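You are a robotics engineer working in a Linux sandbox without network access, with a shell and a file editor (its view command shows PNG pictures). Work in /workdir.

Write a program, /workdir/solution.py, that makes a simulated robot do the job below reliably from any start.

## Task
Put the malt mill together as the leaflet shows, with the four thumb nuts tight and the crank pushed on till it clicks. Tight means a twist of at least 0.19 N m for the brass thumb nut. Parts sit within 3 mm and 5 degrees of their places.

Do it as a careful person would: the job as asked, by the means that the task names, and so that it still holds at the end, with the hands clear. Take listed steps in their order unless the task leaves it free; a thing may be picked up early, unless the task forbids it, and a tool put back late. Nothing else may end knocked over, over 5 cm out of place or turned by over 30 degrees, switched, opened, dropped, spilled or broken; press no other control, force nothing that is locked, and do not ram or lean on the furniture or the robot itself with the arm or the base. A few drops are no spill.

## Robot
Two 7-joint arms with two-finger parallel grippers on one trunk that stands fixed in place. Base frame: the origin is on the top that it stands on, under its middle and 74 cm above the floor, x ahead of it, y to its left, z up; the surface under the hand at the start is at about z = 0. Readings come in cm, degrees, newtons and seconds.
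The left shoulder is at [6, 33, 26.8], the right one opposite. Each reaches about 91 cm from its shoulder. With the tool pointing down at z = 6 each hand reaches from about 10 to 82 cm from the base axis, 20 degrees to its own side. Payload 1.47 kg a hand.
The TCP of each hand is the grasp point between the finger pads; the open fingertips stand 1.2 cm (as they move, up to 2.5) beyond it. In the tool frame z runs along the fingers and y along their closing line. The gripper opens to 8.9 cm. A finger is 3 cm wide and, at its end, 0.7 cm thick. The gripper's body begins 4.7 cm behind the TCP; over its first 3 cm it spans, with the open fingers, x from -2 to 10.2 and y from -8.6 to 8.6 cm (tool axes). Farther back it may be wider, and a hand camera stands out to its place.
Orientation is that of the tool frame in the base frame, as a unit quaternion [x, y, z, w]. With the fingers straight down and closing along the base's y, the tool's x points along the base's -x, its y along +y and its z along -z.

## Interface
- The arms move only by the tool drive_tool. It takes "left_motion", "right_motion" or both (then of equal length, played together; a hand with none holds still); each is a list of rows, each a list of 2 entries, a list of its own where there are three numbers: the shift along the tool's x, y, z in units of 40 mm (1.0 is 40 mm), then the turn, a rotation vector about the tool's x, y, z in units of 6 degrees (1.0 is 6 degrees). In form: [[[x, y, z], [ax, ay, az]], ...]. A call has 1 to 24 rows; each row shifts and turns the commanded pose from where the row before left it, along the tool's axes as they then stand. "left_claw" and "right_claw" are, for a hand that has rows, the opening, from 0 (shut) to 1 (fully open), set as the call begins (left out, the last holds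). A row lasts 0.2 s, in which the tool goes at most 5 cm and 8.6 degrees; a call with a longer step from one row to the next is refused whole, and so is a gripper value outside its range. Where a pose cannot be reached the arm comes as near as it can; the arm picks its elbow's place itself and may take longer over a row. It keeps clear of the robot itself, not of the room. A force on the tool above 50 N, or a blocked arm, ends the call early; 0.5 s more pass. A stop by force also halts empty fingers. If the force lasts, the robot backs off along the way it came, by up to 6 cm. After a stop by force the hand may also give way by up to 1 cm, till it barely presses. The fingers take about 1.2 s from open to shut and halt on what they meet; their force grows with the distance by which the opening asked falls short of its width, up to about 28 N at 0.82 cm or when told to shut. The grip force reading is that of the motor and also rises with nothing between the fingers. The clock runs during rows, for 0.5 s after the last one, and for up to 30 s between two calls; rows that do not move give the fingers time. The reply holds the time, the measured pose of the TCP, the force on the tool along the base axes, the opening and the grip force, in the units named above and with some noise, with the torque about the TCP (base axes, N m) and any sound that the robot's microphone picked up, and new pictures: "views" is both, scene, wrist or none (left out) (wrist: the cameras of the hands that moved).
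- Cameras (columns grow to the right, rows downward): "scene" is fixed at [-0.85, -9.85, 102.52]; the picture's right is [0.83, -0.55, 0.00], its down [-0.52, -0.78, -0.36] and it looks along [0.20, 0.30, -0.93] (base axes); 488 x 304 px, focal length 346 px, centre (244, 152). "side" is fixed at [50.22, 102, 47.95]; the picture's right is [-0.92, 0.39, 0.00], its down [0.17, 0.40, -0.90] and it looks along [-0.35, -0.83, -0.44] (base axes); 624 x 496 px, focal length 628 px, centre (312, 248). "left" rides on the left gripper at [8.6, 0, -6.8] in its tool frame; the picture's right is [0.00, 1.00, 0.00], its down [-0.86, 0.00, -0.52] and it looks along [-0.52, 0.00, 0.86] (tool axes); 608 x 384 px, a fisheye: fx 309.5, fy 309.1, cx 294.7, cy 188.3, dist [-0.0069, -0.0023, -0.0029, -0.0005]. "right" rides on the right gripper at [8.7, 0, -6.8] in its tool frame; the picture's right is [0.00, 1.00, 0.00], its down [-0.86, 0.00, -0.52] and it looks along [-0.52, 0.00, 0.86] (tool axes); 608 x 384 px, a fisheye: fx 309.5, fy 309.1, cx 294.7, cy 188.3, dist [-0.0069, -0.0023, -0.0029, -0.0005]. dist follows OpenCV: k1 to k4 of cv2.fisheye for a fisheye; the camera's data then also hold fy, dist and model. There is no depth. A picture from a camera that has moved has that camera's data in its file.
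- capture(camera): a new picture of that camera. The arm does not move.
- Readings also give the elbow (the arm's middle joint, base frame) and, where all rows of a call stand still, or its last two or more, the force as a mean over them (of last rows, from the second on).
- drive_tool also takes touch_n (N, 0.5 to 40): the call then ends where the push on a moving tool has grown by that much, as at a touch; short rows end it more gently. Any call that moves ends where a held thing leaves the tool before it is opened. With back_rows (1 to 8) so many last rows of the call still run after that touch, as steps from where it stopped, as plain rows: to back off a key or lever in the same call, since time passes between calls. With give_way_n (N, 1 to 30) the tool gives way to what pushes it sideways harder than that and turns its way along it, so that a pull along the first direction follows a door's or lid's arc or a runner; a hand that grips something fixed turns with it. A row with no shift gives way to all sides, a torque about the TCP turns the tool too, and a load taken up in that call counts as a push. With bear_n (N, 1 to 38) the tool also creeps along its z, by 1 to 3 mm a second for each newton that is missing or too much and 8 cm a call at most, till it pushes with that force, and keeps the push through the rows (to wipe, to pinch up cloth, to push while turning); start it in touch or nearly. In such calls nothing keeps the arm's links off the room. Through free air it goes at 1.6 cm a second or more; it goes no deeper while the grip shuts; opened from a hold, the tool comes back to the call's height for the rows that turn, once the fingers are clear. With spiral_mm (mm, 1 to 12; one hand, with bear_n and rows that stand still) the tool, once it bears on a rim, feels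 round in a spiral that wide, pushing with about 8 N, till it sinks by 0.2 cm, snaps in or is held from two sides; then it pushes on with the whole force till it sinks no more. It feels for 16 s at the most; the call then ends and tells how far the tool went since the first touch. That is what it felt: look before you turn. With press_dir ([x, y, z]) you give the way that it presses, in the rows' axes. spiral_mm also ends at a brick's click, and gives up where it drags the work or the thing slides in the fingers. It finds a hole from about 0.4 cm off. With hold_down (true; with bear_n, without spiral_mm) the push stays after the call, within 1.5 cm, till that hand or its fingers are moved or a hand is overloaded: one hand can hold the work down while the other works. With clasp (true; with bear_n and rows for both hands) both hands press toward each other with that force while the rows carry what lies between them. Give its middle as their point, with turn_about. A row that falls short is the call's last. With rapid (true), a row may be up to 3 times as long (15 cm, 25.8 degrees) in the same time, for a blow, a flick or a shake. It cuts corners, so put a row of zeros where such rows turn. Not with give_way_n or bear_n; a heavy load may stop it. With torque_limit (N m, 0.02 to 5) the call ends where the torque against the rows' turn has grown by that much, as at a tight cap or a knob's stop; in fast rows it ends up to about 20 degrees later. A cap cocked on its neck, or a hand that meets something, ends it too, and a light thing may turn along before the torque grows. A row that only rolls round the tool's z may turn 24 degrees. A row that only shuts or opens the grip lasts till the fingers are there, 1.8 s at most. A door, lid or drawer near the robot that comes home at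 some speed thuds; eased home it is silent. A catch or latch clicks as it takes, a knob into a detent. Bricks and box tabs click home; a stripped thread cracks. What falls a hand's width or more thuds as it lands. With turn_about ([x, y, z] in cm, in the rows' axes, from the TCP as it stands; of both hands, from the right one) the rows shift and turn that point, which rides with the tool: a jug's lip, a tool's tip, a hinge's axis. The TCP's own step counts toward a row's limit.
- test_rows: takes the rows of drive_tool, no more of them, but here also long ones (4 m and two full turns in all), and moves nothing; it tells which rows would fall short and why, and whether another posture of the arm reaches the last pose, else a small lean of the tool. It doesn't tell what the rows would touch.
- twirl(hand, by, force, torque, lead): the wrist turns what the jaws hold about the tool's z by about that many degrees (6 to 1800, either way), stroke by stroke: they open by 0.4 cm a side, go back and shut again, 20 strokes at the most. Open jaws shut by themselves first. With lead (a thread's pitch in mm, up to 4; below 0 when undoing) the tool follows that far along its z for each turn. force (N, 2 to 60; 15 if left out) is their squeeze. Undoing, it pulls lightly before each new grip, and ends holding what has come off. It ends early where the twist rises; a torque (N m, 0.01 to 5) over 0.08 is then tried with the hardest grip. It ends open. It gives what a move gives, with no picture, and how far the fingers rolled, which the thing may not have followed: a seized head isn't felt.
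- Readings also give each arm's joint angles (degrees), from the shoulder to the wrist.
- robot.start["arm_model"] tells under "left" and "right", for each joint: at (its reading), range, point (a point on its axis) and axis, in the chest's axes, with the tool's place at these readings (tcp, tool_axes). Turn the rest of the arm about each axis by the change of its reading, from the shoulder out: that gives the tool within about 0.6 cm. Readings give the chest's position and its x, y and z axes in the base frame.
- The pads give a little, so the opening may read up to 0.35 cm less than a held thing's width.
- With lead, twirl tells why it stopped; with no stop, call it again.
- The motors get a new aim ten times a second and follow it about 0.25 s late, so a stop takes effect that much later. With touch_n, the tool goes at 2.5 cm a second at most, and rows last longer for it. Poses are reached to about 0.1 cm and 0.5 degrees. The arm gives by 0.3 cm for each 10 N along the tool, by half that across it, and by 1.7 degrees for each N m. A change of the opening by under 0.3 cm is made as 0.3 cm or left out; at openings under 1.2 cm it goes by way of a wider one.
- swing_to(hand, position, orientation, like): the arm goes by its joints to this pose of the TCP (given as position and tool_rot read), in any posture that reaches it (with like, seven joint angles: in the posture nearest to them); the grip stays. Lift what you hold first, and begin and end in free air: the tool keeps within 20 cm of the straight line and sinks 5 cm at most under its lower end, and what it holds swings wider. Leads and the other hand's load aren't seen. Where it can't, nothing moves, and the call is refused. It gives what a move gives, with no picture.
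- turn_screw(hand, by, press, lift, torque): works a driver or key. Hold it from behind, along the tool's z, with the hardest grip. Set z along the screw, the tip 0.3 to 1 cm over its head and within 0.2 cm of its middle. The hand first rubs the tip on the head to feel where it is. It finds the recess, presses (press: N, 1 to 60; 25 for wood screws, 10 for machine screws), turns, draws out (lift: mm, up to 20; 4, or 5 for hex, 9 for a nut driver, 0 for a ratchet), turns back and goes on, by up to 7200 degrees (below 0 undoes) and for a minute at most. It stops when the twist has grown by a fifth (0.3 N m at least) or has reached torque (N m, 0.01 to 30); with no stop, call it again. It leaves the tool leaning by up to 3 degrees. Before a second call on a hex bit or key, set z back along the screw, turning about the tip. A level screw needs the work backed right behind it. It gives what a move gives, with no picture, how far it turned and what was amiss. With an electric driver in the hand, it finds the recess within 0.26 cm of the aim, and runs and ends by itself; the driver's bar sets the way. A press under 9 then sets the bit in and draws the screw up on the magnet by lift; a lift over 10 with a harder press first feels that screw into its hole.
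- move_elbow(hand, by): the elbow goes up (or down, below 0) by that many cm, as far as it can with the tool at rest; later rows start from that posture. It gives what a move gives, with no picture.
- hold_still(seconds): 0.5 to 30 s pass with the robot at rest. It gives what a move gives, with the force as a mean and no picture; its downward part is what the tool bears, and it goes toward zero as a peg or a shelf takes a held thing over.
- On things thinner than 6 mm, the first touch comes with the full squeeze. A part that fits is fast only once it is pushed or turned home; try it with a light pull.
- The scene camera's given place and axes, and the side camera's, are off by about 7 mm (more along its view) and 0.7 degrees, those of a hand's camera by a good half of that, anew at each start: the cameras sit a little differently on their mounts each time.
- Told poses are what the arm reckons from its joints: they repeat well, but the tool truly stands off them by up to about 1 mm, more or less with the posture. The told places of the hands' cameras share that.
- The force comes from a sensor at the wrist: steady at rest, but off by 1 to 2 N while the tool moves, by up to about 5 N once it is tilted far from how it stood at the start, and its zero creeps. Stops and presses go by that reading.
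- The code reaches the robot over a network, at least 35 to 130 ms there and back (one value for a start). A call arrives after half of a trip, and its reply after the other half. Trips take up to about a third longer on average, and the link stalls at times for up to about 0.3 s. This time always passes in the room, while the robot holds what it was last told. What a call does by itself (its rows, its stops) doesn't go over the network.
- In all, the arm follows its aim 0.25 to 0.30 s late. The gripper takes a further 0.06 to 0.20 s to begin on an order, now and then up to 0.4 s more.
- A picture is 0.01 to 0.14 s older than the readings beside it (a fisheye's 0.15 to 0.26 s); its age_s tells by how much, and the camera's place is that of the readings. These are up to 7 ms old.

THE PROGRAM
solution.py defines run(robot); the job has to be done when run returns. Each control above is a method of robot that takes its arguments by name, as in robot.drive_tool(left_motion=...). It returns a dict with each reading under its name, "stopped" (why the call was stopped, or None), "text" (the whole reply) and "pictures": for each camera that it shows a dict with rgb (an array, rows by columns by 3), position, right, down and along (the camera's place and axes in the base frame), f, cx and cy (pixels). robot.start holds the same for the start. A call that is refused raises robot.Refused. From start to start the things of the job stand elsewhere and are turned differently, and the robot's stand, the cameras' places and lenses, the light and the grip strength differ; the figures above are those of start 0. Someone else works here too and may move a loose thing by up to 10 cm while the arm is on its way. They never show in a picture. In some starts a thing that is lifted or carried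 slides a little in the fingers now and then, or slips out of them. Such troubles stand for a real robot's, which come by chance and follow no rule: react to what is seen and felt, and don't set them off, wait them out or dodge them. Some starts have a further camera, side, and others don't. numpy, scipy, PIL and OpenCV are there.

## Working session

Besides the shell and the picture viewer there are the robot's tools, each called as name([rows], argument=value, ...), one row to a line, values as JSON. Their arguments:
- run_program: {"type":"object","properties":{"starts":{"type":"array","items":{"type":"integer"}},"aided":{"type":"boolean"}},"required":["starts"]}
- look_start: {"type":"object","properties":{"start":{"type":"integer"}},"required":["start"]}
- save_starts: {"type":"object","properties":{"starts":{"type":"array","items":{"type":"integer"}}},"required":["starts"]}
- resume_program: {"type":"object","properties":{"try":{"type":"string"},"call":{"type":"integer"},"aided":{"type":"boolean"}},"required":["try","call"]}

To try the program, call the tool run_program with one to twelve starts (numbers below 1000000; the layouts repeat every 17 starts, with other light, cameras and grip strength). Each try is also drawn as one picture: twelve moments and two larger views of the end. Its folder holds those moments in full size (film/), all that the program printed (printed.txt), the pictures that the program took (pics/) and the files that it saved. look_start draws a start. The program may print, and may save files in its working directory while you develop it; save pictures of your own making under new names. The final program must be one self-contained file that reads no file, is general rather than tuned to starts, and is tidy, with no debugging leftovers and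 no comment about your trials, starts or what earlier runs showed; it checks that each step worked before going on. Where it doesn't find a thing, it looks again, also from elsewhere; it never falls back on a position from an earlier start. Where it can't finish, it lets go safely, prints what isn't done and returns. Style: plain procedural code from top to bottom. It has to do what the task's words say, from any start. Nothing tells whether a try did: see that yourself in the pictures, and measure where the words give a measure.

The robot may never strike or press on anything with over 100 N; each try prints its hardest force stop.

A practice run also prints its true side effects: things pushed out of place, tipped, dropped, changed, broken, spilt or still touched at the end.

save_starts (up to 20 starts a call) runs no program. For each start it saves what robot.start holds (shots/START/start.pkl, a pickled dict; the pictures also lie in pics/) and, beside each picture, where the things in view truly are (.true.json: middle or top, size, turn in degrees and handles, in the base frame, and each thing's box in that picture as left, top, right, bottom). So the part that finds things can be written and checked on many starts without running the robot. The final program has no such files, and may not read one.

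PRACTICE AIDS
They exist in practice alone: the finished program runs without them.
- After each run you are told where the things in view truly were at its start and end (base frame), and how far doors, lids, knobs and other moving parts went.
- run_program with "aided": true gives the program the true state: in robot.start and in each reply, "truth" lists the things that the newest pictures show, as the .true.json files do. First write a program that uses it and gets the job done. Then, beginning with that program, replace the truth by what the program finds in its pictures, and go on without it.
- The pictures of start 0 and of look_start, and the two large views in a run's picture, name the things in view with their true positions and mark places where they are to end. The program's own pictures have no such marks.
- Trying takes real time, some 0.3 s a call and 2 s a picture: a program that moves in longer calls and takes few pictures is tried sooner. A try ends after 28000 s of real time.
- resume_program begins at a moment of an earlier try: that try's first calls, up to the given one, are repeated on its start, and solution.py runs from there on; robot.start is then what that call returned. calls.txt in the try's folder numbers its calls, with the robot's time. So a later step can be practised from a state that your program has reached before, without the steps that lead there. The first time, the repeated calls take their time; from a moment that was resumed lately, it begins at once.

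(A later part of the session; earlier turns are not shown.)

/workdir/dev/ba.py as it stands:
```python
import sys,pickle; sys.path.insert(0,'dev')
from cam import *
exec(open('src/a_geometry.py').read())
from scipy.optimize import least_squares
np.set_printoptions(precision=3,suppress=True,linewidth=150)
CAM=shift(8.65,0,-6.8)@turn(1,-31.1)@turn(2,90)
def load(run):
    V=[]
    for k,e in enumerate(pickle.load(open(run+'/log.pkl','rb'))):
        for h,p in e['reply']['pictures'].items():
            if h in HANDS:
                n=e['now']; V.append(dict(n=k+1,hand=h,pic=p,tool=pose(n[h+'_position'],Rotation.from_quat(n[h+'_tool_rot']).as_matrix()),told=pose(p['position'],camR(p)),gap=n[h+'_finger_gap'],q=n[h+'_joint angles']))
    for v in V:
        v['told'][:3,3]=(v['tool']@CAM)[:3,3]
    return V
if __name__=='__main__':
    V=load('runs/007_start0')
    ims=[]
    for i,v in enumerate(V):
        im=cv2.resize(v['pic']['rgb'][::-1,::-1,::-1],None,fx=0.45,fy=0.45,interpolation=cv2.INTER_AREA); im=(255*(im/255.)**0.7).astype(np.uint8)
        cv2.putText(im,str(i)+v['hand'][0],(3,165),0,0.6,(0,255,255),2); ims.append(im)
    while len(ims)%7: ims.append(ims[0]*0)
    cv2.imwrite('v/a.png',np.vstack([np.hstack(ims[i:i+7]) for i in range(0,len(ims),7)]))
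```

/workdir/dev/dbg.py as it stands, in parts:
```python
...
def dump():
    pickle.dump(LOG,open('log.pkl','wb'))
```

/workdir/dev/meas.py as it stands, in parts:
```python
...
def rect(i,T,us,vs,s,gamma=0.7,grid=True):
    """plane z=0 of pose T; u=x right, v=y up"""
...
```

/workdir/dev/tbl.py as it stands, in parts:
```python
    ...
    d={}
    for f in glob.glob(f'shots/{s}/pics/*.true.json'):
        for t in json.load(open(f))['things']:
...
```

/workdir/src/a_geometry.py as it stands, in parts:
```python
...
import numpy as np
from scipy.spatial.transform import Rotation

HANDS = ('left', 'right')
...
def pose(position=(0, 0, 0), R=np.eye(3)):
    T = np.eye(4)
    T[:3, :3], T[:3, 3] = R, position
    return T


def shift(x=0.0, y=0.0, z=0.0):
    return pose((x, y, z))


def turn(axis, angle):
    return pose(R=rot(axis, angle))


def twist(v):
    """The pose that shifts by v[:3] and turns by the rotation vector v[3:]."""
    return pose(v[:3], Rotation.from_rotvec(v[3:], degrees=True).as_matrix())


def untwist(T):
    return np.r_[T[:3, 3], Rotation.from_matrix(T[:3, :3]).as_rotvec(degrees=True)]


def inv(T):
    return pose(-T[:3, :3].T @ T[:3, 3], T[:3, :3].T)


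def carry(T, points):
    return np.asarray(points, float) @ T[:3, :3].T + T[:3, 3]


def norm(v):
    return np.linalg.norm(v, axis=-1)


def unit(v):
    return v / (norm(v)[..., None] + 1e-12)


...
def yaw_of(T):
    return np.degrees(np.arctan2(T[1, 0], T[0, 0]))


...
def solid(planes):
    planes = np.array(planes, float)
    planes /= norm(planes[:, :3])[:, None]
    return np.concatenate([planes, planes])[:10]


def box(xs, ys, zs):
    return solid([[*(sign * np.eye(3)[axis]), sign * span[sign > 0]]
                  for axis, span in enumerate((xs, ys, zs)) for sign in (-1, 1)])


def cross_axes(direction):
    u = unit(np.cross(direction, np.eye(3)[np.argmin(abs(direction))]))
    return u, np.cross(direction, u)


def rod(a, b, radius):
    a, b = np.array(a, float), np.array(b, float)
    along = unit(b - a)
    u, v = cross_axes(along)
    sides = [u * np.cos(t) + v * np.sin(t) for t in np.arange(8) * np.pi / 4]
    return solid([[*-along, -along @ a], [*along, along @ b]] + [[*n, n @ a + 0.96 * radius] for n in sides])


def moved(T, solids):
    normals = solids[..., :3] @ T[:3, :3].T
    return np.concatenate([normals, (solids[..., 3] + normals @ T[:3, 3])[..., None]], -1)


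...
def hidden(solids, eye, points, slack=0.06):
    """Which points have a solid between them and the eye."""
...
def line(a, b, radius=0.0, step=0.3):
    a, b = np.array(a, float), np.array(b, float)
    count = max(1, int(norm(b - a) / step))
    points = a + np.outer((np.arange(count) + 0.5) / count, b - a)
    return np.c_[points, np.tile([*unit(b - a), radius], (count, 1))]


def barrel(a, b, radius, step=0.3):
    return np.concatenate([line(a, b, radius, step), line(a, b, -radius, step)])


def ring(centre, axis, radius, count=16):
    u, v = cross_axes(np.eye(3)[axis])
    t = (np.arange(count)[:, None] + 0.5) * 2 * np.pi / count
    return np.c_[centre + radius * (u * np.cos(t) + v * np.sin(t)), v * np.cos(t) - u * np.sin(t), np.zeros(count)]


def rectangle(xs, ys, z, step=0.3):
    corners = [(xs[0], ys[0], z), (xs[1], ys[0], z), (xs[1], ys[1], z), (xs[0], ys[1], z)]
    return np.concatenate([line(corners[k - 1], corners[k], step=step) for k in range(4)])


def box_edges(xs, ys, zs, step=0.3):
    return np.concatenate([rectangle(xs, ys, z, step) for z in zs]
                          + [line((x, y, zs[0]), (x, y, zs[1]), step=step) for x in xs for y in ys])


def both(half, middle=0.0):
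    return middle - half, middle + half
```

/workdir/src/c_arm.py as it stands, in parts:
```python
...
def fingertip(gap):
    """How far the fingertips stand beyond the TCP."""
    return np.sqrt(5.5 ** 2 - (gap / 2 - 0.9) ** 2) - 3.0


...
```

View /workdir/v/a.png

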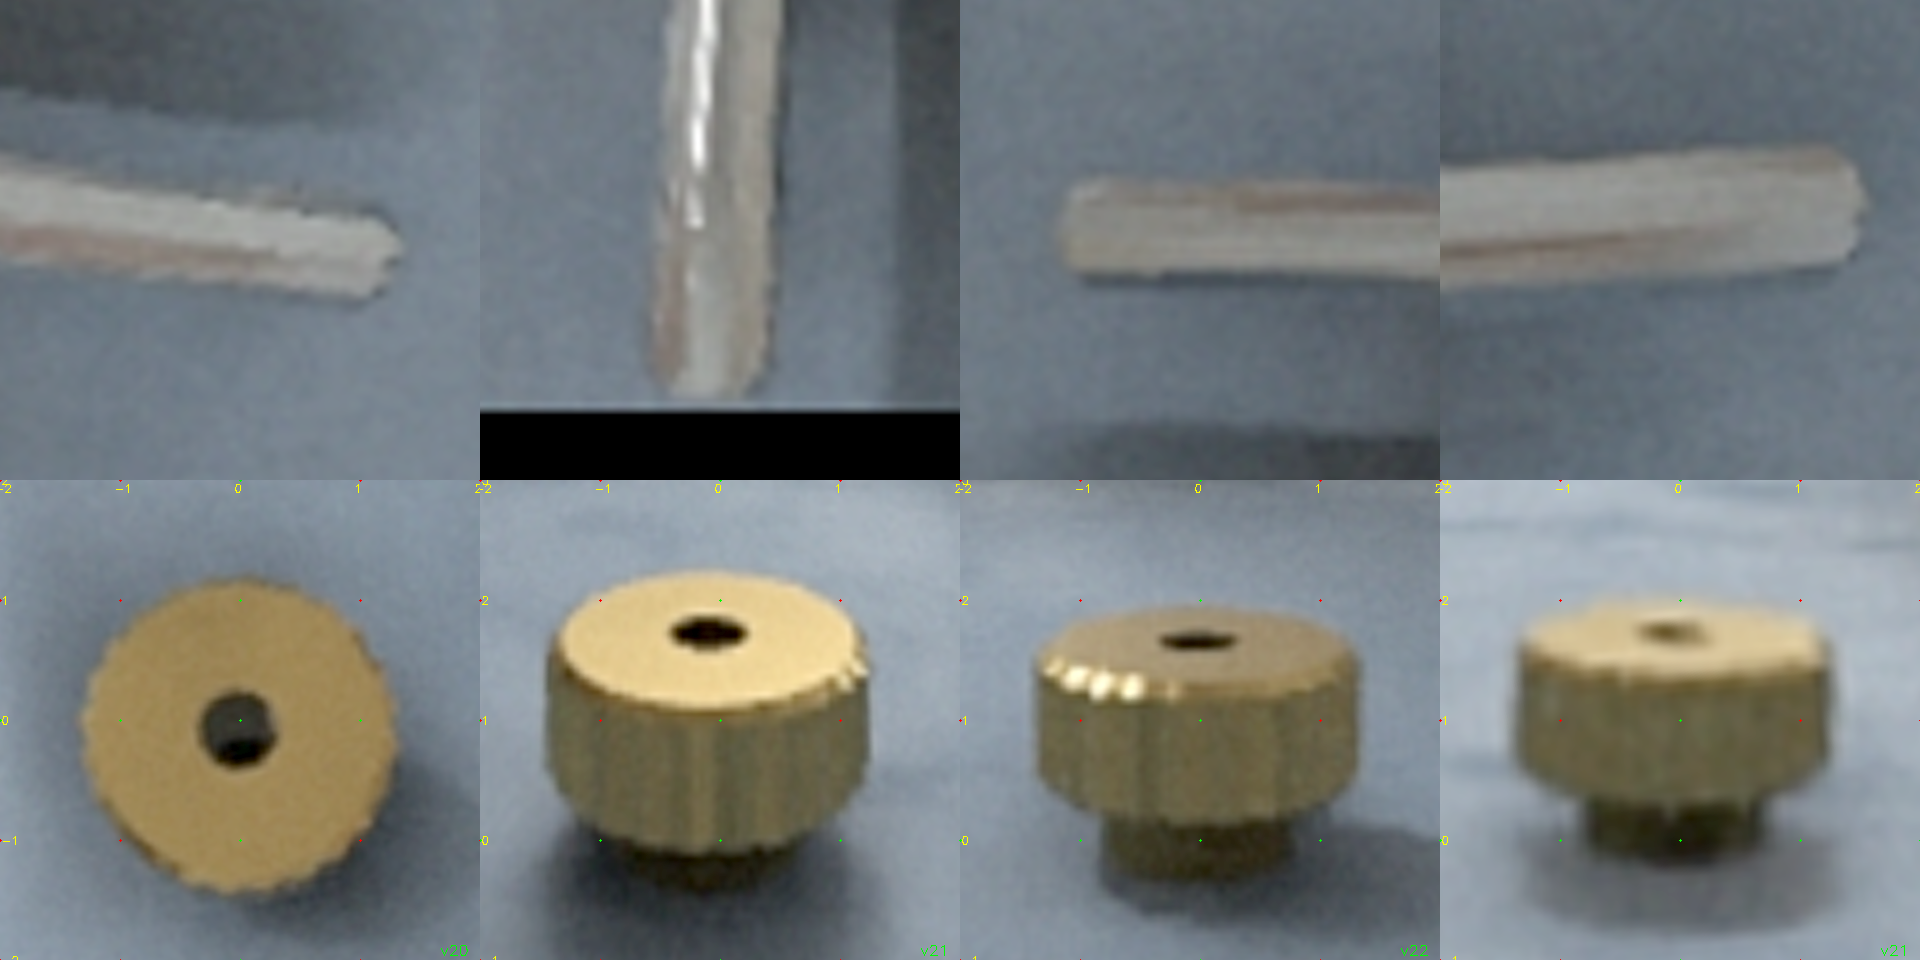

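View /workdir/v/b.png

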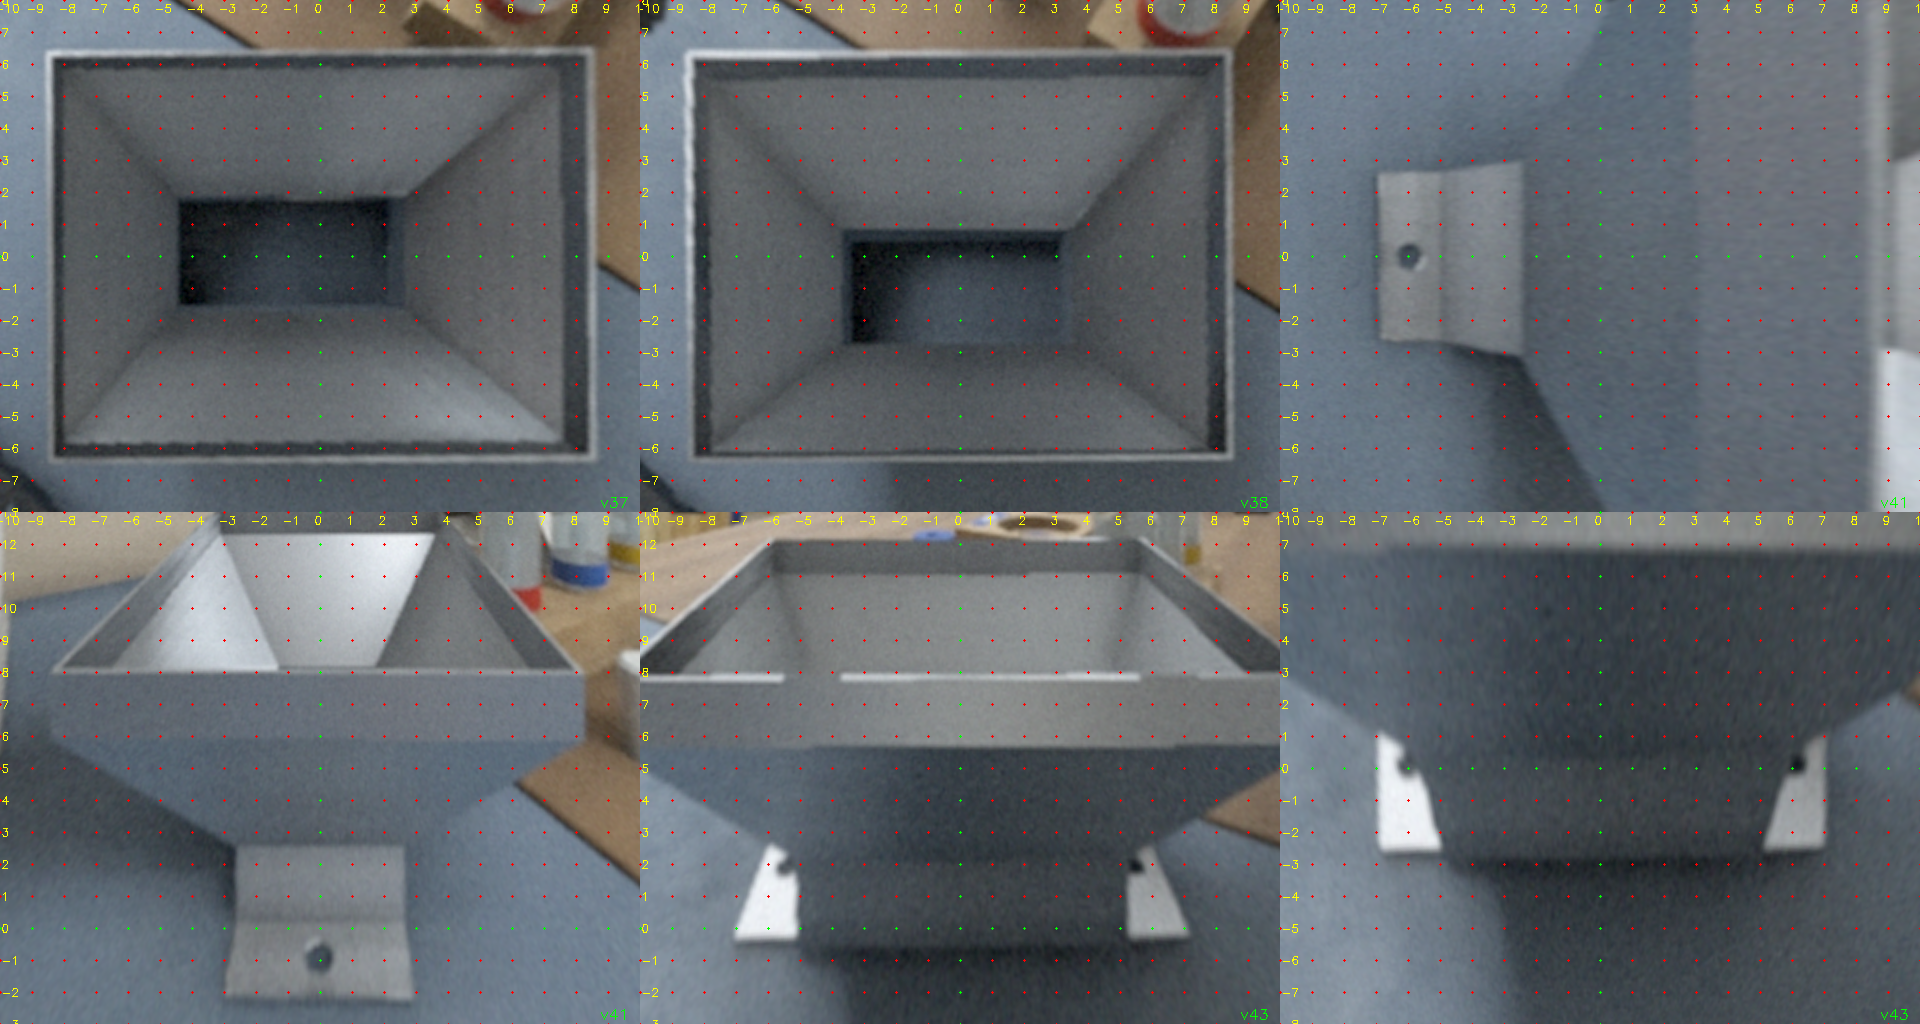

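```bash
cd /workdir
cat > dev/lay.py <<'EOF'
import sys,pickle,json,glob; sys.path.insert(0,'dev')
exec(open('src/a_geometry.py').read())
ims=[]
S=4.2
def P(p): return (int((66-p[1])*S),int((68-p[0])*S))
def poly(im,T,xs,ys,c,t=1):
    cv2.polylines(im,[np.array([P(p) for p in carry(T,[(xs[0],ys[0],0),(xs[1],ys[0],0),(xs[1],ys[1],0),(xs[0],ys[1],0)])])],True,c,t)
for s in range(17):
    seen={}
    for f in glob.glob(f'shots/{s}/pics/*.true.json'):
        d=json.load(open(f)); d=d if isinstance(d,list) else d['things']
        for t in d: seen[(t['name'],tuple(t['centre']))]=t
    im=np.full((int(76*S),int(90*S),3),255,np.uint8)
    cv2.circle(im,P((6,33)),int(6.5*S),(0,0,0),1); cv2.circle(im,P((0,0)),int(4.8*S),(0,0,0),1)
    for t in seen.values():
        T=shift(*t['centre'][:2])@turn(2,t['yaw']); n=t['name']; z=t['size']
        if 'roller' in n and 'cradle' not in n: T=T@turn(2,90); z=[z[2],3]
        if 'crank' in n: z=[9.8,9.2]
        c=(0,140,255) if 'block' in n else (0,0,0) if 'bar' in n else (0,180,180) if 'nut' in n else (0,0,255) if 'crank' in n else (150,150,150)
        if 'frame' in n:
            c=(255,0,0); poly(im,T,(8.5,19),both(1.2,-1.6),(0,0,255),2); print(s,t['centre'],t['yaw'])
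        poly(im,T,both(z[0]/2),both(z[1]/2),c)
    cv2.putText(im,str(s),(3,20),0,0.7,(0,0,0),2); im[:,0]=0; im[0]=0; ims.append(im)
while len(ims)%5: ims.append(ims[0]*0)
cv2.imwrite('v/a.png',np.vstack([np.hstack(ims[i:i+5]) for i in range(0,len(ims),5)]))
EOF
head -c 600 shots/0/pics/*scene.true.json; python3 dev/lay.py
```

```text
{"time_s": 0.0, "things": [{"name": "mill frame", "centre": [33.3, 16.6, 7.3], "size": [17.0, 15.0, 14.6], "yaw": 94.0, "tilt": 0, "foot_top_z": [0.0, 14.6], "box": [255, 104, 325, 181]}, {"name": "bronze bearing block", "centre": [20.6, 33.4, 1.1], "size": [1.6, 12.4, 2.2], "yaw": -56.0, "tilt": 0, "foot_top_z": [0.0, 2.2], "box": [217, 109, 237, 145]}, {"name": "black bearing bar", "centre": [36.3, 33.8, 1.4], "size": [1.6, 12.4, 2.8], "yaw": 90.0, "tilt": 0, "foot_top_z": [0.0, 2.8], "box": [249, 91, 283, 114]}, {"name": "bronze bearing block", "centre": [17.9, 45.5, 1.1], "size": [1.6, 12.0 [33.3, 16.6, 7.3] 94.0
1 [27.8, 21.1, 7.3] 3.0
2 [22.4, 28.0, 7.3] -85.0
3 [18.4, 19.1, 7.3] 93.0
4 [28.5, 20.1, 7.3] -93.0
5 [25.5, 13.3, 7.3] -174.0
6 [21.4, 24.7, 7.3] -97.0
7 [27.7, 27.0, 7.3] -93.0
8 [26.6, 27.1, 7.3] 116.0
9 [30.4, 18.0, 7.3] -96.0
10 [29.7, 16.8, 7.3] -94.0
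11 [22.5, 23.0, 7.3] 82.0
12 [26.8, 17.9, 7.3] 180.0
13 [29.5, 12.9, 7.3] -178.0
14 [28.8, 25.7, 7.3] -87.0
15 [25.8, 14.9, 7.3] -91.0
16 [30.1, 23.4, 7.3] 13.0
```

View /workdir/v/a.png

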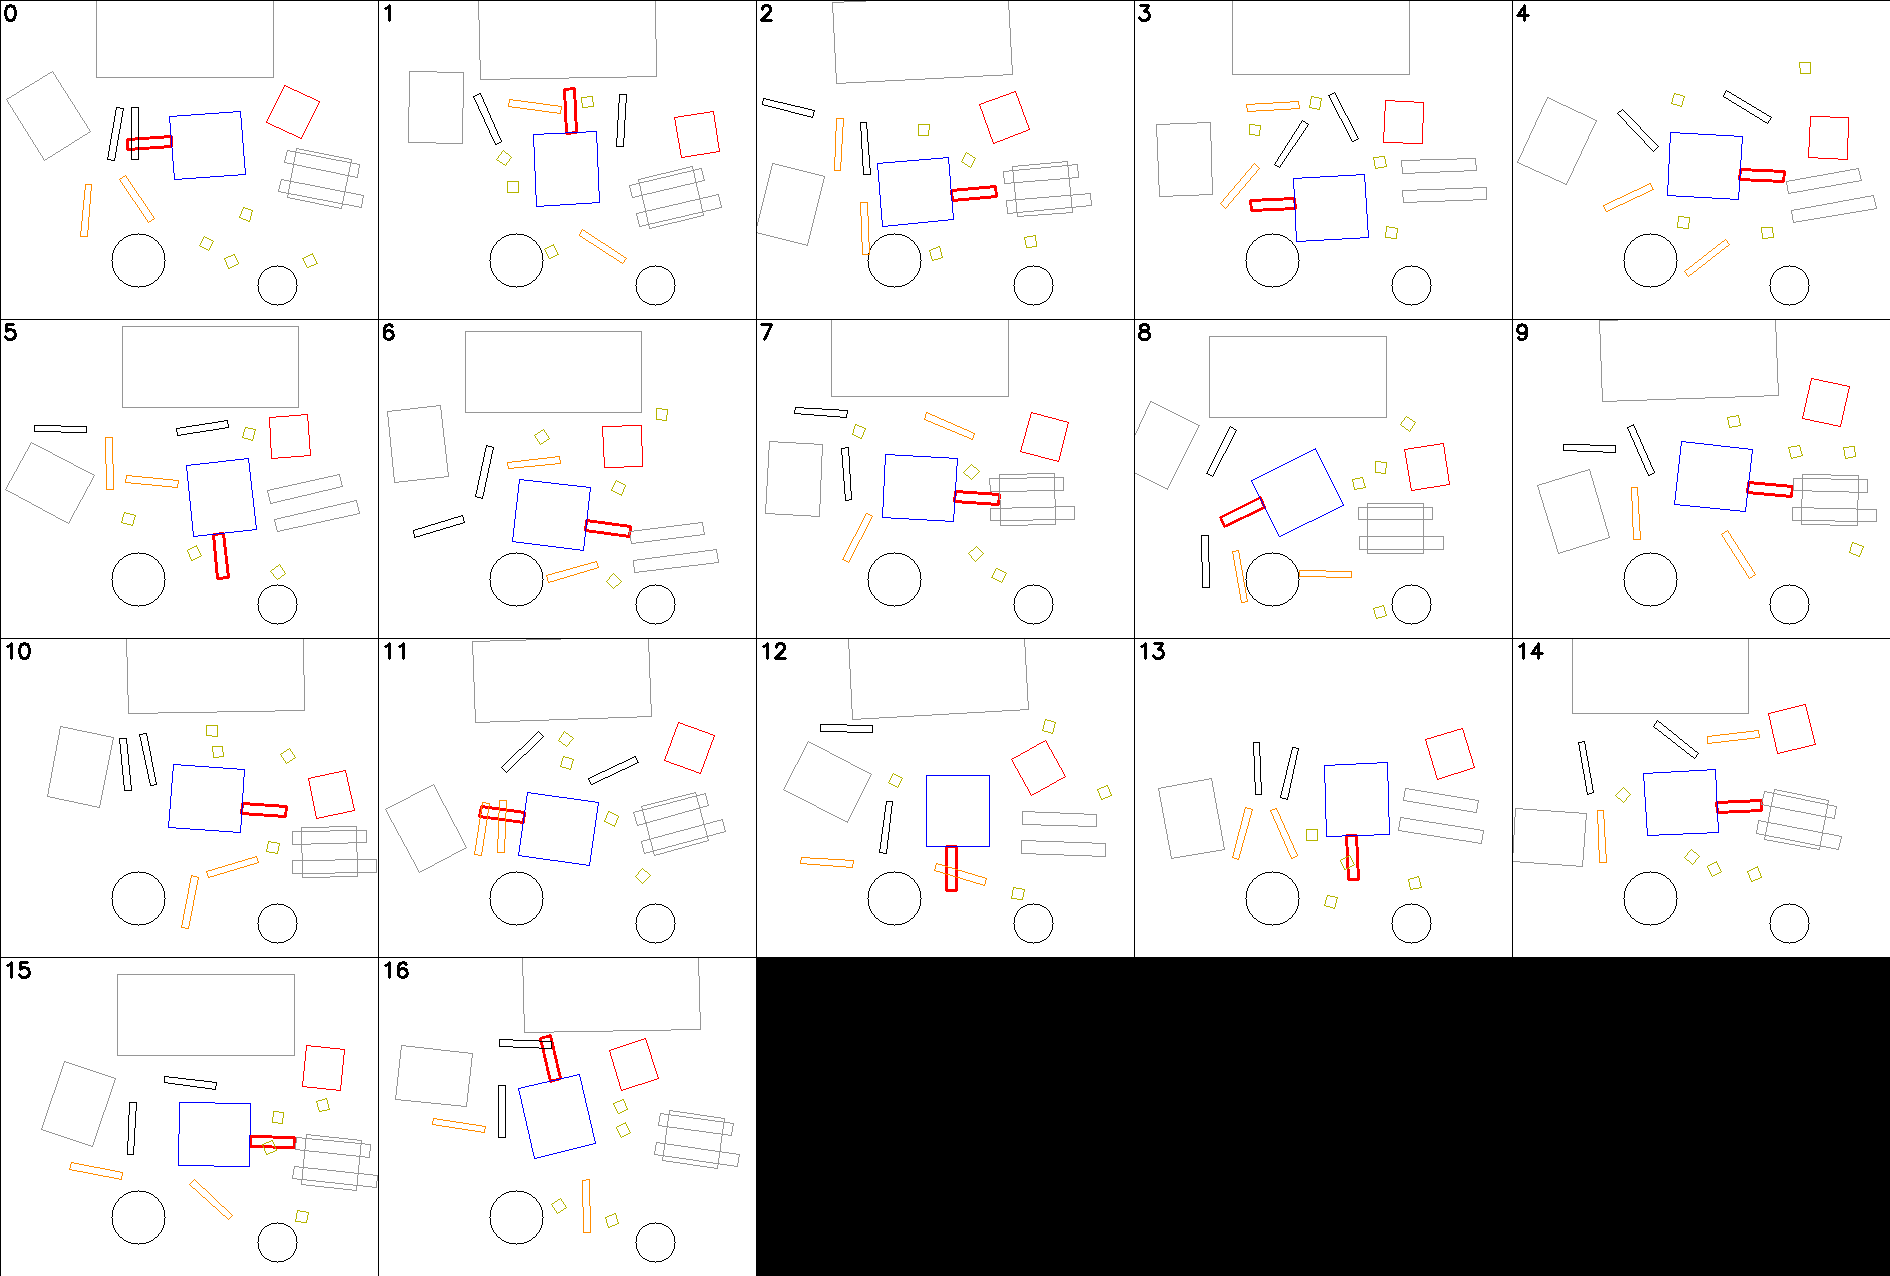

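```bash
cd /workdir; python3 - <<'EOF'
s=open('src/a_geometry.py').read()
s=s.replace("from scipy.spatial.transform import Rotation","from scipy.spatial import ConvexHull\nfrom scipy.spatial.transform import Rotation")
s=s.replace('''def cross_axes(direction):''','''def hull(points):
    return solid(np.unique(ConvexHull(points).equations.round(4) + 0.0, axis=0) * (1, 1, 1, -1))


def cross_axes(direction):''')
s=s.replace('''def both(half''','''def moved_edges(T, edges):
    return np.c_[carry(T, edges[:, :3]), edges[:, 3:6] @ T[:3, :3].T, edges[:, 6]]


def balls_along(a, b, radius):
    count = int(norm(np.subtract(b, a)) / radius) + 2
    return np.c_[np.linspace(a, b, count), np.full(count, radius)]


def both(half''')
open('src/a_geometry.py','w').write(s)
EOF
cat > src/b_parts.py <<'EOF'
# ---------------------------------------------------------------- the parts
# Each part is described in its own frame: z is up when it lies on the mat as delivered. The mill's
# x runs along the rollers towards the crank and its label faces -y.

PLATE_X, STUD_Y, SEAT_Y = 6.0, 4.8, 1.6
BASE_TOP, PLATE_TOP, BLOCK_TOP, BAR_TOP, STUD_TOP = 1.8, 8.6, 10.8, 12.4, 14.6
SHAFT_END, CRANK_THROW = 11.2, 7.4
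SIDES = (-1, 1)


def shape(solids, edges, balls, rest=0.0):
    """Solids for sight lines and clearance, visible edges, covering balls, and the origin's height on the mat."""
    return {'solids': np.array(solids), 'edges': np.concatenate(edges), 'balls': np.concatenate(balls), 'rest': rest}


def frame_shape():
    slabs = [(both(8.5), both(7.5), (0, BASE_TOP))] + [(both(0.8, s * PLATE_X), both(6.2), (BASE_TOP, PLATE_TOP)) for s in SIDES]
    rods = ([((sx * PLATE_X, sy * STUD_Y, PLATE_TOP), (sx * PLATE_X, sy * STUD_Y, STUD_TOP - 0.2), 0.29) for sx in SIDES for sy in SIDES]
            + [((-5.2, s * 5.4, 6.8), (5.2, s * 5.4, 6.8), 0.4) for s in SIDES])
    return shape([box(*slab) for slab in slabs] + [rod(*r) for r in rods],
                 [box_edges(*slab, step=0.4) for slab in slabs] + [barrel(*r, step=0.4) for r in rods],
                 [balls_along((sx * 6, -5, z), (sx * 6, 5, z), 3.2) for sx in SIDES for z in (3.1, 7.5, 12)])


def beam_edges(height, notched):
    """The edges of a bearing block or bar; its two seats are cut into the face at the height given."""
    spans = [(-6.2, -SEAT_Y - 0.53), (0.53 - SEAT_Y, SEAT_Y - 0.53), (SEAT_Y + 0.53, 6.2)]
    return ([rectangle(both(0.8), span, notched, 0.25) for span in spans] + [rectangle(both(0.8), both(6.2), height - notched, 0.25)]
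            + [line((sx * 0.8, sy * 6.2, 0), (sx * 0.8, sy * 6.2, height), step=0.25) for sx in SIDES for sy in SIDES]
            + [ring((0, s * STUD_Y, height), 2, 0.36, 12) for s in SIDES])


def roller_shape(end):
    return shape([rod((-5, 0, 0), (5, 0, 0), 1.5), rod((-8.8, 0, 0), (end, 0, 0), 0.4)],
                 [barrel((-5, 0, 0), (5, 0, 0), 1.5), barrel((-8.7, 0, 0), (-5, 0, 0), 0.4), barrel((5, 0, 0), (end - 0.1, 0, 0), 0.4)]
                 + [ring((5 * s, 0, 0), 0, 1.5, 24) for s in SIDES] + [ring((x, 0, 0), 0, 0.36, 10) for x in (-8.8, end)],
                 [balls_along((-3.8, 0, 0), (3.8, 0, 0), 1.55), balls_along((-8.4, 0, 0), (end - 0.4, 0, 0), 0.45)], rest=1.5)


def cradle_shape():
    rails = [(both(0.5, s * 6), span, (0.4, 2.3)) for s in SIDES for span in ((-6, -4.1), (-2.9, 2.9), (4.1, 6))]
    return shape([box(both(6.6), both(6), (0, 0.4))] + [box(*rail) for rail in rails],
                 [rectangle(both(6.6), both(6), 0.4)] + [rectangle(xs, ys, 2.3) for xs, ys, _ in rails], [np.zeros((0, 4))])


def hopper_shape():
    levels = [(5.0, 2.6, 0.0), (5.0, 2.6, 2.6), (8.5, 6.4, 8.4), (8.5, 6.4, 10.0)]
    corners = [(-1, -1), (1, -1), (1, 1), (-1, 1)]
    walls = [hull([(sx * (x - inset), sy * (y - inset), z) for x, y, z in levels[k:k + 2] for sx, sy in (corners[c - 1], corners[c])
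                   for inset in (0, 0.2)]) for k in range(3) for c in range(4)]
    creases = [line(*[(sx * x, sy * y, z) for x, y, z in levels[k:k + 2]], step=0.4) for k in range(3) for sx, sy in corners]
    outlines = [rectangle(both(x - inset), both(y - inset), z, 0.4) for x, y, z in levels[1:] for inset in (0, 0.2)]
    tabs = [(both(1, s * PLATE_X), both(2.6)) for s in SIDES]
    return shape(walls + [box(*tab, (0, 0.25)) for tab in tabs],
                 creases + outlines + [rectangle(*tab, 0.25) for tab in tabs] + [ring((s * PLATE_X, 0, 0.25), 2, 0.4, 12) for s in SIDES],
                 [balls_along((-6, y, 1), (6, y, 1), 1.05) for y in (-1.6, 0, 1.6)]
                 + [balls_along(*[(sx * x, sy * y, z) for sx, sy in (corners[c - 1], corners[c])], 1.3)
                    for x, y, z in ((4.8, 2.5, 4), (6.1, 3.9, 6.2), (7.4, 5.3, 8.8)) for c in range(4)])


def crank_shape():
    """The origin is the mouth of the bore; x runs out along the handle and y along the arm."""
    hub, grip, arm = ((0, 0, 0), (2.4, 0, 0), 1.2), ((3.2, CRANK_THROW, 0), (8.6, CRANK_THROW, 0), 1.2), ((1.6, 2.3), (0.7, 8.5), both(0.95))
    return shape([rod(*hub), rod((2.3, CRANK_THROW, 0), (9.2, CRANK_THROW, 0), 1.2), box(*arm)],
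                 [barrel(*hub, step=0.2), barrel(*grip), box_edges(*arm), ring((0, 0, 0), 0, 1.2, 28), ring((2.4, 0, 0), 0, 1.2, 28),
                  ring((9.2, CRANK_THROW, 0), 0, 0.92, 20)],
                 [[(1.2, 0, 0, 1.4)], balls_along((2, 1, 0), (2, 7.6, 0), 0.95), balls_along((3.3, CRANK_THROW, 0), (8.2, CRANK_THROW, 0), 1.25)],
                 rest=1.2)


def leaflet_shape():
    """The origin is the middle of the sheet's lower edge; it leans back along x."""
    sheet = [(0, -21, 0), (0, 21, 0), (13.2, 21, 26.5), (13.2, -21, 26.5)]
    return shape([hull(sheet + [(19.3, -21, 0), (19.3, 21, 0)])], [line(sheet[k - 1], sheet[k], step=0.7) for k in range(4)], [np.zeros((0, 4))])


SHAPES = {
    'frame': frame_shape(),
    'block': shape([box(both(0.8), both(6.2), (0, 2.2))], beam_edges(2.2, 2.2), [balls_along((0, -5.3, 1.1), (0, 5.3, 1.1), 1.15)]),
    'bar': shape([box(both(0.8), both(6.2), (0, 1.6)), rod((0, 0, 1.6), (0, 0, 2.8), 0.25)], beam_edges(1.6, 0.0),
                 [balls_along((0, -5.4, 0.9), (0, 5.4, 0.9), 0.95)]),
    'idler': roller_shape(8.8),
    'drive': roller_shape(SHAFT_END),
    'nut': shape([rod((0, 0, 0.55), (0, 0, 1.7), 1.27), rod((0, 0, 0), (0, 0, 0.55), 0.8)],
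                 [ring((0, 0, 1.68), 2, 1.26, 32), ring((0, 0, 1.7), 2, 0.31, 12), ring((0, 0, 0.6), 2, 1.28, 24),
                  barrel((0, 0, 0.65), (0, 0, 1.6), 1.29, 0.2)], [[(0, 0, 1.2, 1.25)]]),
    'hopper': hopper_shape(),
    'crank': crank_shape(),
    'cradle': cradle_shape(),
    'leaflet': leaflet_shape(),
}

# The walls, the shelf, the camera mast and the feet of the two arms.
ROOM = np.array([box((-99, 99), (-99, -52), (0, 200)), box((64, 99), (-99, 199), (0, 200)), box((-99, -9), (-99, -5), (0, 200)),
                 rod((0, 0, 0), (0, 0, 4.3), 4.8), rod((0, 0, 4), (0, 0, 8.5), 3.9), box((-11, 6.2), both(2.6), (8, 10.8)),
                 rod((0, 0, 10), (-27, -2, 108), 1.9)]
                + [rod((6, y, 0), (6, y, 1.1), 6.5) for y in (-33, 33)] + [box((-4.5, 2), both(2.5, y), (0, 6)) for y in (-33, 33)])


EOF
cat > src/e_sight.py <<'EOF'
# ---------------------------------------------------------------- fitting the parts to pictures

MOUNT = shift(8.65, 0, -6.8) @ turn(1, -31.1) @ turn(2, 90)
BINS = 8


def new_view(picture, hand, T, gap):
    """A wrist picture with the tool pose and finger gap at which it was taken."""
    image = cv2.GaussianBlur(np.sqrt(picture['rgb'].astype(np.float32) + 8), (0, 0), 0.6)
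    slope = norm(image[:, 2:] - image[:, :-2]) / 2
    return {'picture': picture, 'image': image, 'grain': float(np.percentile(slope, 30)) + 0.005, 'hand': hand, 'tool': T, 'gap': gap}


def camera_of(job, view):
    return view['tool'] @ job['mount'][view['hand']]


def project(job, view, points):
    """Pixel positions of points in the base frame."""
    lens, seen = view['picture'], carry(inv(camera_of(job, view)), points)
    radius = np.hypot(seen[..., 0], seen[..., 1]) + 1e-9
    angle = np.arctan2(radius, seen[..., 2])
    bent = np.where(angle < 1.25, angle * np.polyval([*lens['dist'][::-1], 1], angle ** 2), 9) / radius
    return np.stack([lens['cx'] + lens['f'] * bent * seen[..., 0], lens['cy'] + lens['fy'] * bent * seen[..., 1]], -1)


def in_picture(view, pixels, margin=4):
    rows, columns = view['image'].shape[:2]
    return (abs(pixels - (columns / 2, rows / 2)) < (columns / 2 - margin, rows / 2 - margin)).all(-1)


def sample(image, pixels):
    return cv2.remap(image, pixels.astype(np.float32), None, cv2.INTER_LINEAR, borderMode=cv2.BORDER_REPLICATE)


def finger_solids(gap):
    g, tip = gap / 2, fingertip(gap)
    finger = [(both(1.55), (g, g + 0.85), (tip - 1.2, tip + 0.1)), (both(1.6), (g, g + 1.4), (tip - 4.2, tip - 0.9)),
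              (both(1.9), (g - 0.6, g + 4.8), (-10, tip - 3.9))]
    return np.array([box(xs, sorted(s * np.array(ys)), zs) for xs, ys, zs in finger for s in SIDES])


def place_in(view, part):
    """Where a part is when a picture is taken."""
    if part.get('on'):
        return place_in(view, part['on']) @ part['seat']
    return view['tool'] @ part['in hand'] if part.get('hand') == view['hand'] else part['pose']


def screens(job, view):
    """All that can stand between a camera and what it looks at."""
    columns = [rod((6, y, 0), (6, y, 32), 4.9) for y in (-33, 33)]
    return np.concatenate([moved(view['tool'], finger_solids(view['gap'])), columns, ROOM[3:]]
                          + [moved(place_in(view, part), SHAPES[part['kind']]['solids']) for part in job['parts']
                             if part.get('hand') in (None, view['hand']) and not part.get('lost')])


def outline(job, view, part, solids):
    """The visible edge points of a part and of what is mounted on it, their pixels and their normals in the picture."""
    members = [part] + [other for other in job['parts'] if other.get('on') is part]
    edges = np.concatenate([moved_edges(place_in(view, member), SHAPES[member['kind']]['edges']) for member in members])
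    eye = camera_of(job, view)[:3, 3]
    across = np.cross(edges[:, 3:6], unit(edges[:, :3] - eye))
    points = edges[:, :3] + edges[:, 6:] * unit(across)
    pixels = project(job, view, points)
    keep = in_picture(view, pixels) & (norm(across) > 0.3)
    keep[keep] = ~hidden(solids, eye, points[keep])
    tangent = unit(project(job, view, points[keep] + 0.01 * edges[keep, 3:6]) - pixels[keep])
    return points[keep], pixels[keep], tangent[:, ::-1] * (1, -1)


def edges_near(view, pixels, normals, reach):
    """Along each normal, the offsets of the picture's edges and how clear each is (0 to 1)."""
    steps = np.arange(-reach - 2, reach + 3.0)
    line_of = pixels[:, None] + steps[:, None] * normals[:, None]
    tangent = (normals[:, ::-1] * (-1, 1))[:, None]
    before, middle, after = [sample(view['image'], line_of + k * tangent) for k in (-1.3, 0, 1.3)]
    profile = (before + middle + after) / 3
    slope = norm(profile[:, 2:] - profile[:, :-2]) / 2
    aslant = norm(after - before)[:, 2:-2] / 2.6
    left, peak, right = slope[:, :-2], slope[:, 1:-1], slope[:, 2:]
    strongest = cv2.dilate(slope, np.ones((1, 7), np.uint8))[:, 1:-1]
    real = (peak > left) & (peak >= right) & (peak > 0.35 * strongest) & (peak > 1.3 * aslant)
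    offsets = steps[2:-2] + np.where(real, 0.5 * (right - left) / np.maximum(2 * peak - left - right, 1e-6), 0)
    return offsets, real * peak ** 2 / (peak ** 2 + (3 * view['grain']) ** 2)


def lever(T, points, pull):
    """How far points move along the given pulls for each component of a twist of the pose T."""
    local = pull @ T[:3, :3]
    return np.c_[local, np.radians(np.cross(carry(inv(T), points), local))]


def refine(job, views, loose, mount_spread=None, blurs=(3.0, 1.8, 1.1, 0.8)):
    """Fit poses to the pictures. loose lists (part, spread), the spread being how unsure each component of its twist is."""
    unknowns = [(part, 'in hand' if part.get('hand') else 'pose', spread) for part, spread in loose]
    if mount_spread is not None:
        unknowns += [(job['mount'], hand, mount_spread) for hand in HANDS]
    priors = [holder[key] for holder, key, _ in unknowns]
    stiffness = np.concatenate([spread for _, _, spread in unknowns]).astype(float) ** -2
    for blur in blurs:
        found = []
        for view in views:
            solids = screens(job, view)
            for k, (part, _) in enumerate(loose):
                points, pixels, normals = outline(job, view, part, solids)
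                if len(points) < 8:
                    continue
                pull = ((project(job, view, points[:, None] + 0.01 * np.eye(3)) - pixels[:, None]) * normals[:, None]).sum(-1) / 0.01
                J = np.zeros((len(points), len(unknowns), 6))
                J[:, k] = lever(place_in(view, part), points, pull)
                if mount_spread is not None:
                    J[:, len(loose) + HANDS.index(view['hand'])] = -lever(camera_of(job, view), points, pull)
                found.append((J.reshape(len(points), -1), *edges_near(view, pixels, normals, int(2.5 * blur) + 2)))
        if not found:
            return
        J, offsets, clear = [np.concatenate(column) for column in zip(*found)]
        strain = np.concatenate([untwist(inv(prior) @ holder[key]) for prior, (holder, key, _) in zip(priors, unknowns)])
        step = np.zeros(len(strain))
        for _ in range(5):
            likely = clear * np.exp(-0.5 * ((offsets - (J @ step)[:, None]) / blur) ** 2)
            total = likely.sum(1) + 1e-9
            weighted = J.T * total / (total + 0.3) / (1.5 * blur) ** 2
            step = np.linalg.solve(weighted @ J + np.diag(stiffness), weighted @ ((likely * offsets).sum(1) / total) - stiffness * strain)
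        for (holder, key, _), change in zip(unknowns, step.reshape(-1, 6)):
            holder[key] = holder[key] @ twist(change)


def match(job, view, part, blur=1.0):
    """How well a part's visible edges agree with a picture (0 to 1), and how many were tried."""
    _, pixels, normals = outline(job, view, part, screens(job, view))
    if len(pixels) < 8:
        return 0.0, 0
    offsets, clear = edges_near(view, pixels, normals, int(3 * blur) + 1)
    return (clear * np.exp(-0.5 * (offsets / blur) ** 2)).max(1).mean(), len(pixels)


EOF
cat > dev/lib.py <<'EOF'
import glob,pickle,sys,time,json
for f in sorted(glob.glob('/workdir/src/*.py')): exec(compile(open(f).read(),f,'exec'))
np.set_printoptions(precision=3,suppress=True,linewidth=170)
def views_of(run):
    V=[]
    for k,e in enumerate(pickle.load(open(run+'/log.pkl','rb'))):
        for h,p in e['reply']['pictures'].items():
            if h in HANDS:
                n=e['now']; v=new_view(p,h,pose(n[h+'_position'],Rotation.from_quat(n[h+'_tool_rot']).as_matrix()),n[h+'_finger_gap']); v['n']=k+1; v['log']=e; V.append(v)
    return V
def truth_parts(things):
    out=[]
    for t in things:
        T=shift(*t['centre'][:2])@turn(2,t['yaw']); n=t['name']
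        if 'frame' in n: out.append(dict(kind='frame',pose=T))
        elif 'bearing block' in n: out.append(dict(kind='block',pose=T))
        elif 'bearing bar' in n: out.append(dict(kind='bar',pose=T))
        elif 'thumb nut' in n: out.append(dict(kind='nut',pose=T))
        elif 'hopper' in n: out.append(dict(kind='hopper',pose=T))
        elif 'cradle' in n: out.append(dict(kind='cradle',pose=T))
        elif 'idler' in n: out.append(dict(kind='idler',pose=T@turn(2,90)@shift(z=2.2)))
        elif 'drive roller' in n: out.append(dict(kind='drive',pose=T@turn(2,90)@shift(-1.2,0,2.2)))
        elif 'crank' in n: out.append(dict(kind='crank',pose=T@shift(-3.7,4.6,1.2)@turn(2,-90)))
        elif 'leaflet' in n: out.append(dict(kind='leaflet',pose=T@turn(2,90)@shift(-9.65)))
    return out
def truth_of(s):
    seen={}
    for f in glob.glob(f'/workdir/shots/{s%17}/pics/*.true.json'):
        for t in json.load(open(f))['things']: seen[(t['name'],tuple(t['centre']))]=t
    return truth_parts(seen.values())
def overlay(job,view,parts=None,s=2,crop=None,gamma=0.7):
    im=cv2.resize(view['picture']['rgb'][...,::-1],None,fx=s,fy=s,interpolation=cv2.INTER_CUBIC); im=(255*(im/255.)**gamma).astype(np.uint8)
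    S=screens(job,view); al=[]
    for part in parts or [p for p in job['parts'] if not p.get('on') and p.get('hand') in (None,view['hand'])]:
        _,px,n=outline(job,view,part,S)
        if len(px)<2: continue
        o,c=edges_near(view,px,n,3); q=(c*np.exp(-0.5*o**2)).max(1); al.append(px)
        for p,g in zip(px,q): cv2.circle(im,tuple(np.round(((p+0.5)*s-0.5)*16).astype(int)),14,(0,255,0) if g>0.4 else (0,0,255),-1,cv2.LINE_AA,4)
    if crop and al:
        al=np.concatenate(al); a=((al.min(0)-crop)*s).clip(0).astype(int); b=((al.max(0)+crop)*s).astype(int); im=im[a[1]:b[1],a[0]:b[0]]
    return im[::-1,::-1].copy()
def sheet(ims,n,name='/workdir/v/a.png'):
    h=max(i.shape[0] for i in ims); w=max(i.shape[1] for i in ims); R=(len(ims)+n-1)//n
    M=np.zeros((R*h,n*w,3),np.uint8)
    for k,i in enumerate(ims): M[k//n*h:k//n*h+i.shape[0],k%n*w:k%n*w+i.shape[1]]=i
    cv2.imwrite(name,M)
EOF
cat > dev/f1.py <<'EOF'
from lib import *
V=views_of('runs/007_start0'); B=pickle.load(open('dev/ba007.pkl','rb'))
job=dict(parts=truth_of(0),mount={h:MOUNT@twist(B['x'][6*i:6*i+6]) for i,h in enumerate(HANDS)})
t=time.time()
P0=[p['pose'] for p in job['parts']]
refine(job,V,[(p,(1,1,0.1,0.2,0.2,3)) for p in job['parts'] if p['kind']!='leaflet'],(.3,.3,.3,.4,.4,.4),blurs=(2,1.2,0.8))
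print(time.time()-t)
for h in HANDS: print(untwist(inv(MOUNT)@job['mount'][h]))
for p,T in zip(job['parts'],P0): print(p['kind'],p['pose'][:3,3],round(yaw_of(p['pose']),2),untwist(inv(T)@p['pose']))
pickle.dump(job,open('dev/job007.pkl','wb'))
sheet([overlay(job,V[i],s=1.55) for i in (2,7,8,14,19,41)],2)
EOF
python3 dev/f1.py
```

```text
6.107498645782471
[ 0.379 -0.112  0.353 -0.281  0.156  0.218]
[ 0.039 -0.108 -0.228  0.114  0.047 -0.225]
frame [33.295 16.562  0.14 ] 94.21 [-0.038  0.008  0.14   0.105  0.175  0.213]
block [20.617 33.425 -0.089] -56.04 [-0.012  0.028 -0.089 -0.083  0.142 -0.043]
bar [36.382 33.772 -0.128] 89.91 [-0.028 -0.082 -0.128 -0.018  0.45  -0.086]
block [17.883 45.537 -0.11 ] 84.88 [ 0.035  0.02  -0.11  -0.023 -0.302 -0.115]
bar [36.129 38.459 -0.126] -100.64 [ 0.035  0.036 -0.126 -0.134 -0.226 -0.637]
drive [22.103 -9.395  2.293] -101.4 [ 0.076 -0.011  0.093 -0.019 -0.441 -0.395]
idler [ 28.952 -10.774   2.269] -101.47 [ 0.082 -0.033  0.069 -0.047 -0.295 -0.468]
hopper [40.475 54.541 -0.042] 32.19 [ 0.085 -0.005 -0.042  0.075 -0.163  0.192]
nut [ 5.832 -7.836  0.019] 116.61 [-0.003  0.077  0.019  0.087  0.057  0.612]
nut [ 9.975 16.738 -0.031] -27.8 [ 0.006 -0.066 -0.031 -0.046  0.003  0.201]
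nut [ 5.76  10.791 -0.004] -65.21 [-0.008 -0.04  -0.004  0.02  -0.013  0.787]
nut [16.975  7.31  -0.01 ] 159.86 [-0.008  0.093 -0.01   0.078  0.087 -0.136]
crank [39.852  1.91   1.166] -114.51 [ 0.037 -0.025 -0.034 -0.393 -0.797  0.485]
leaflet [49.45 22.    0.  ] 0.0 [0. 0. 0. 0. 0. 0.]
cradle [ 25.402 -10.137  -0.051] -101.28 [ 0.153 -0.07  -0.051  0.054  0.653 -0.277]
```

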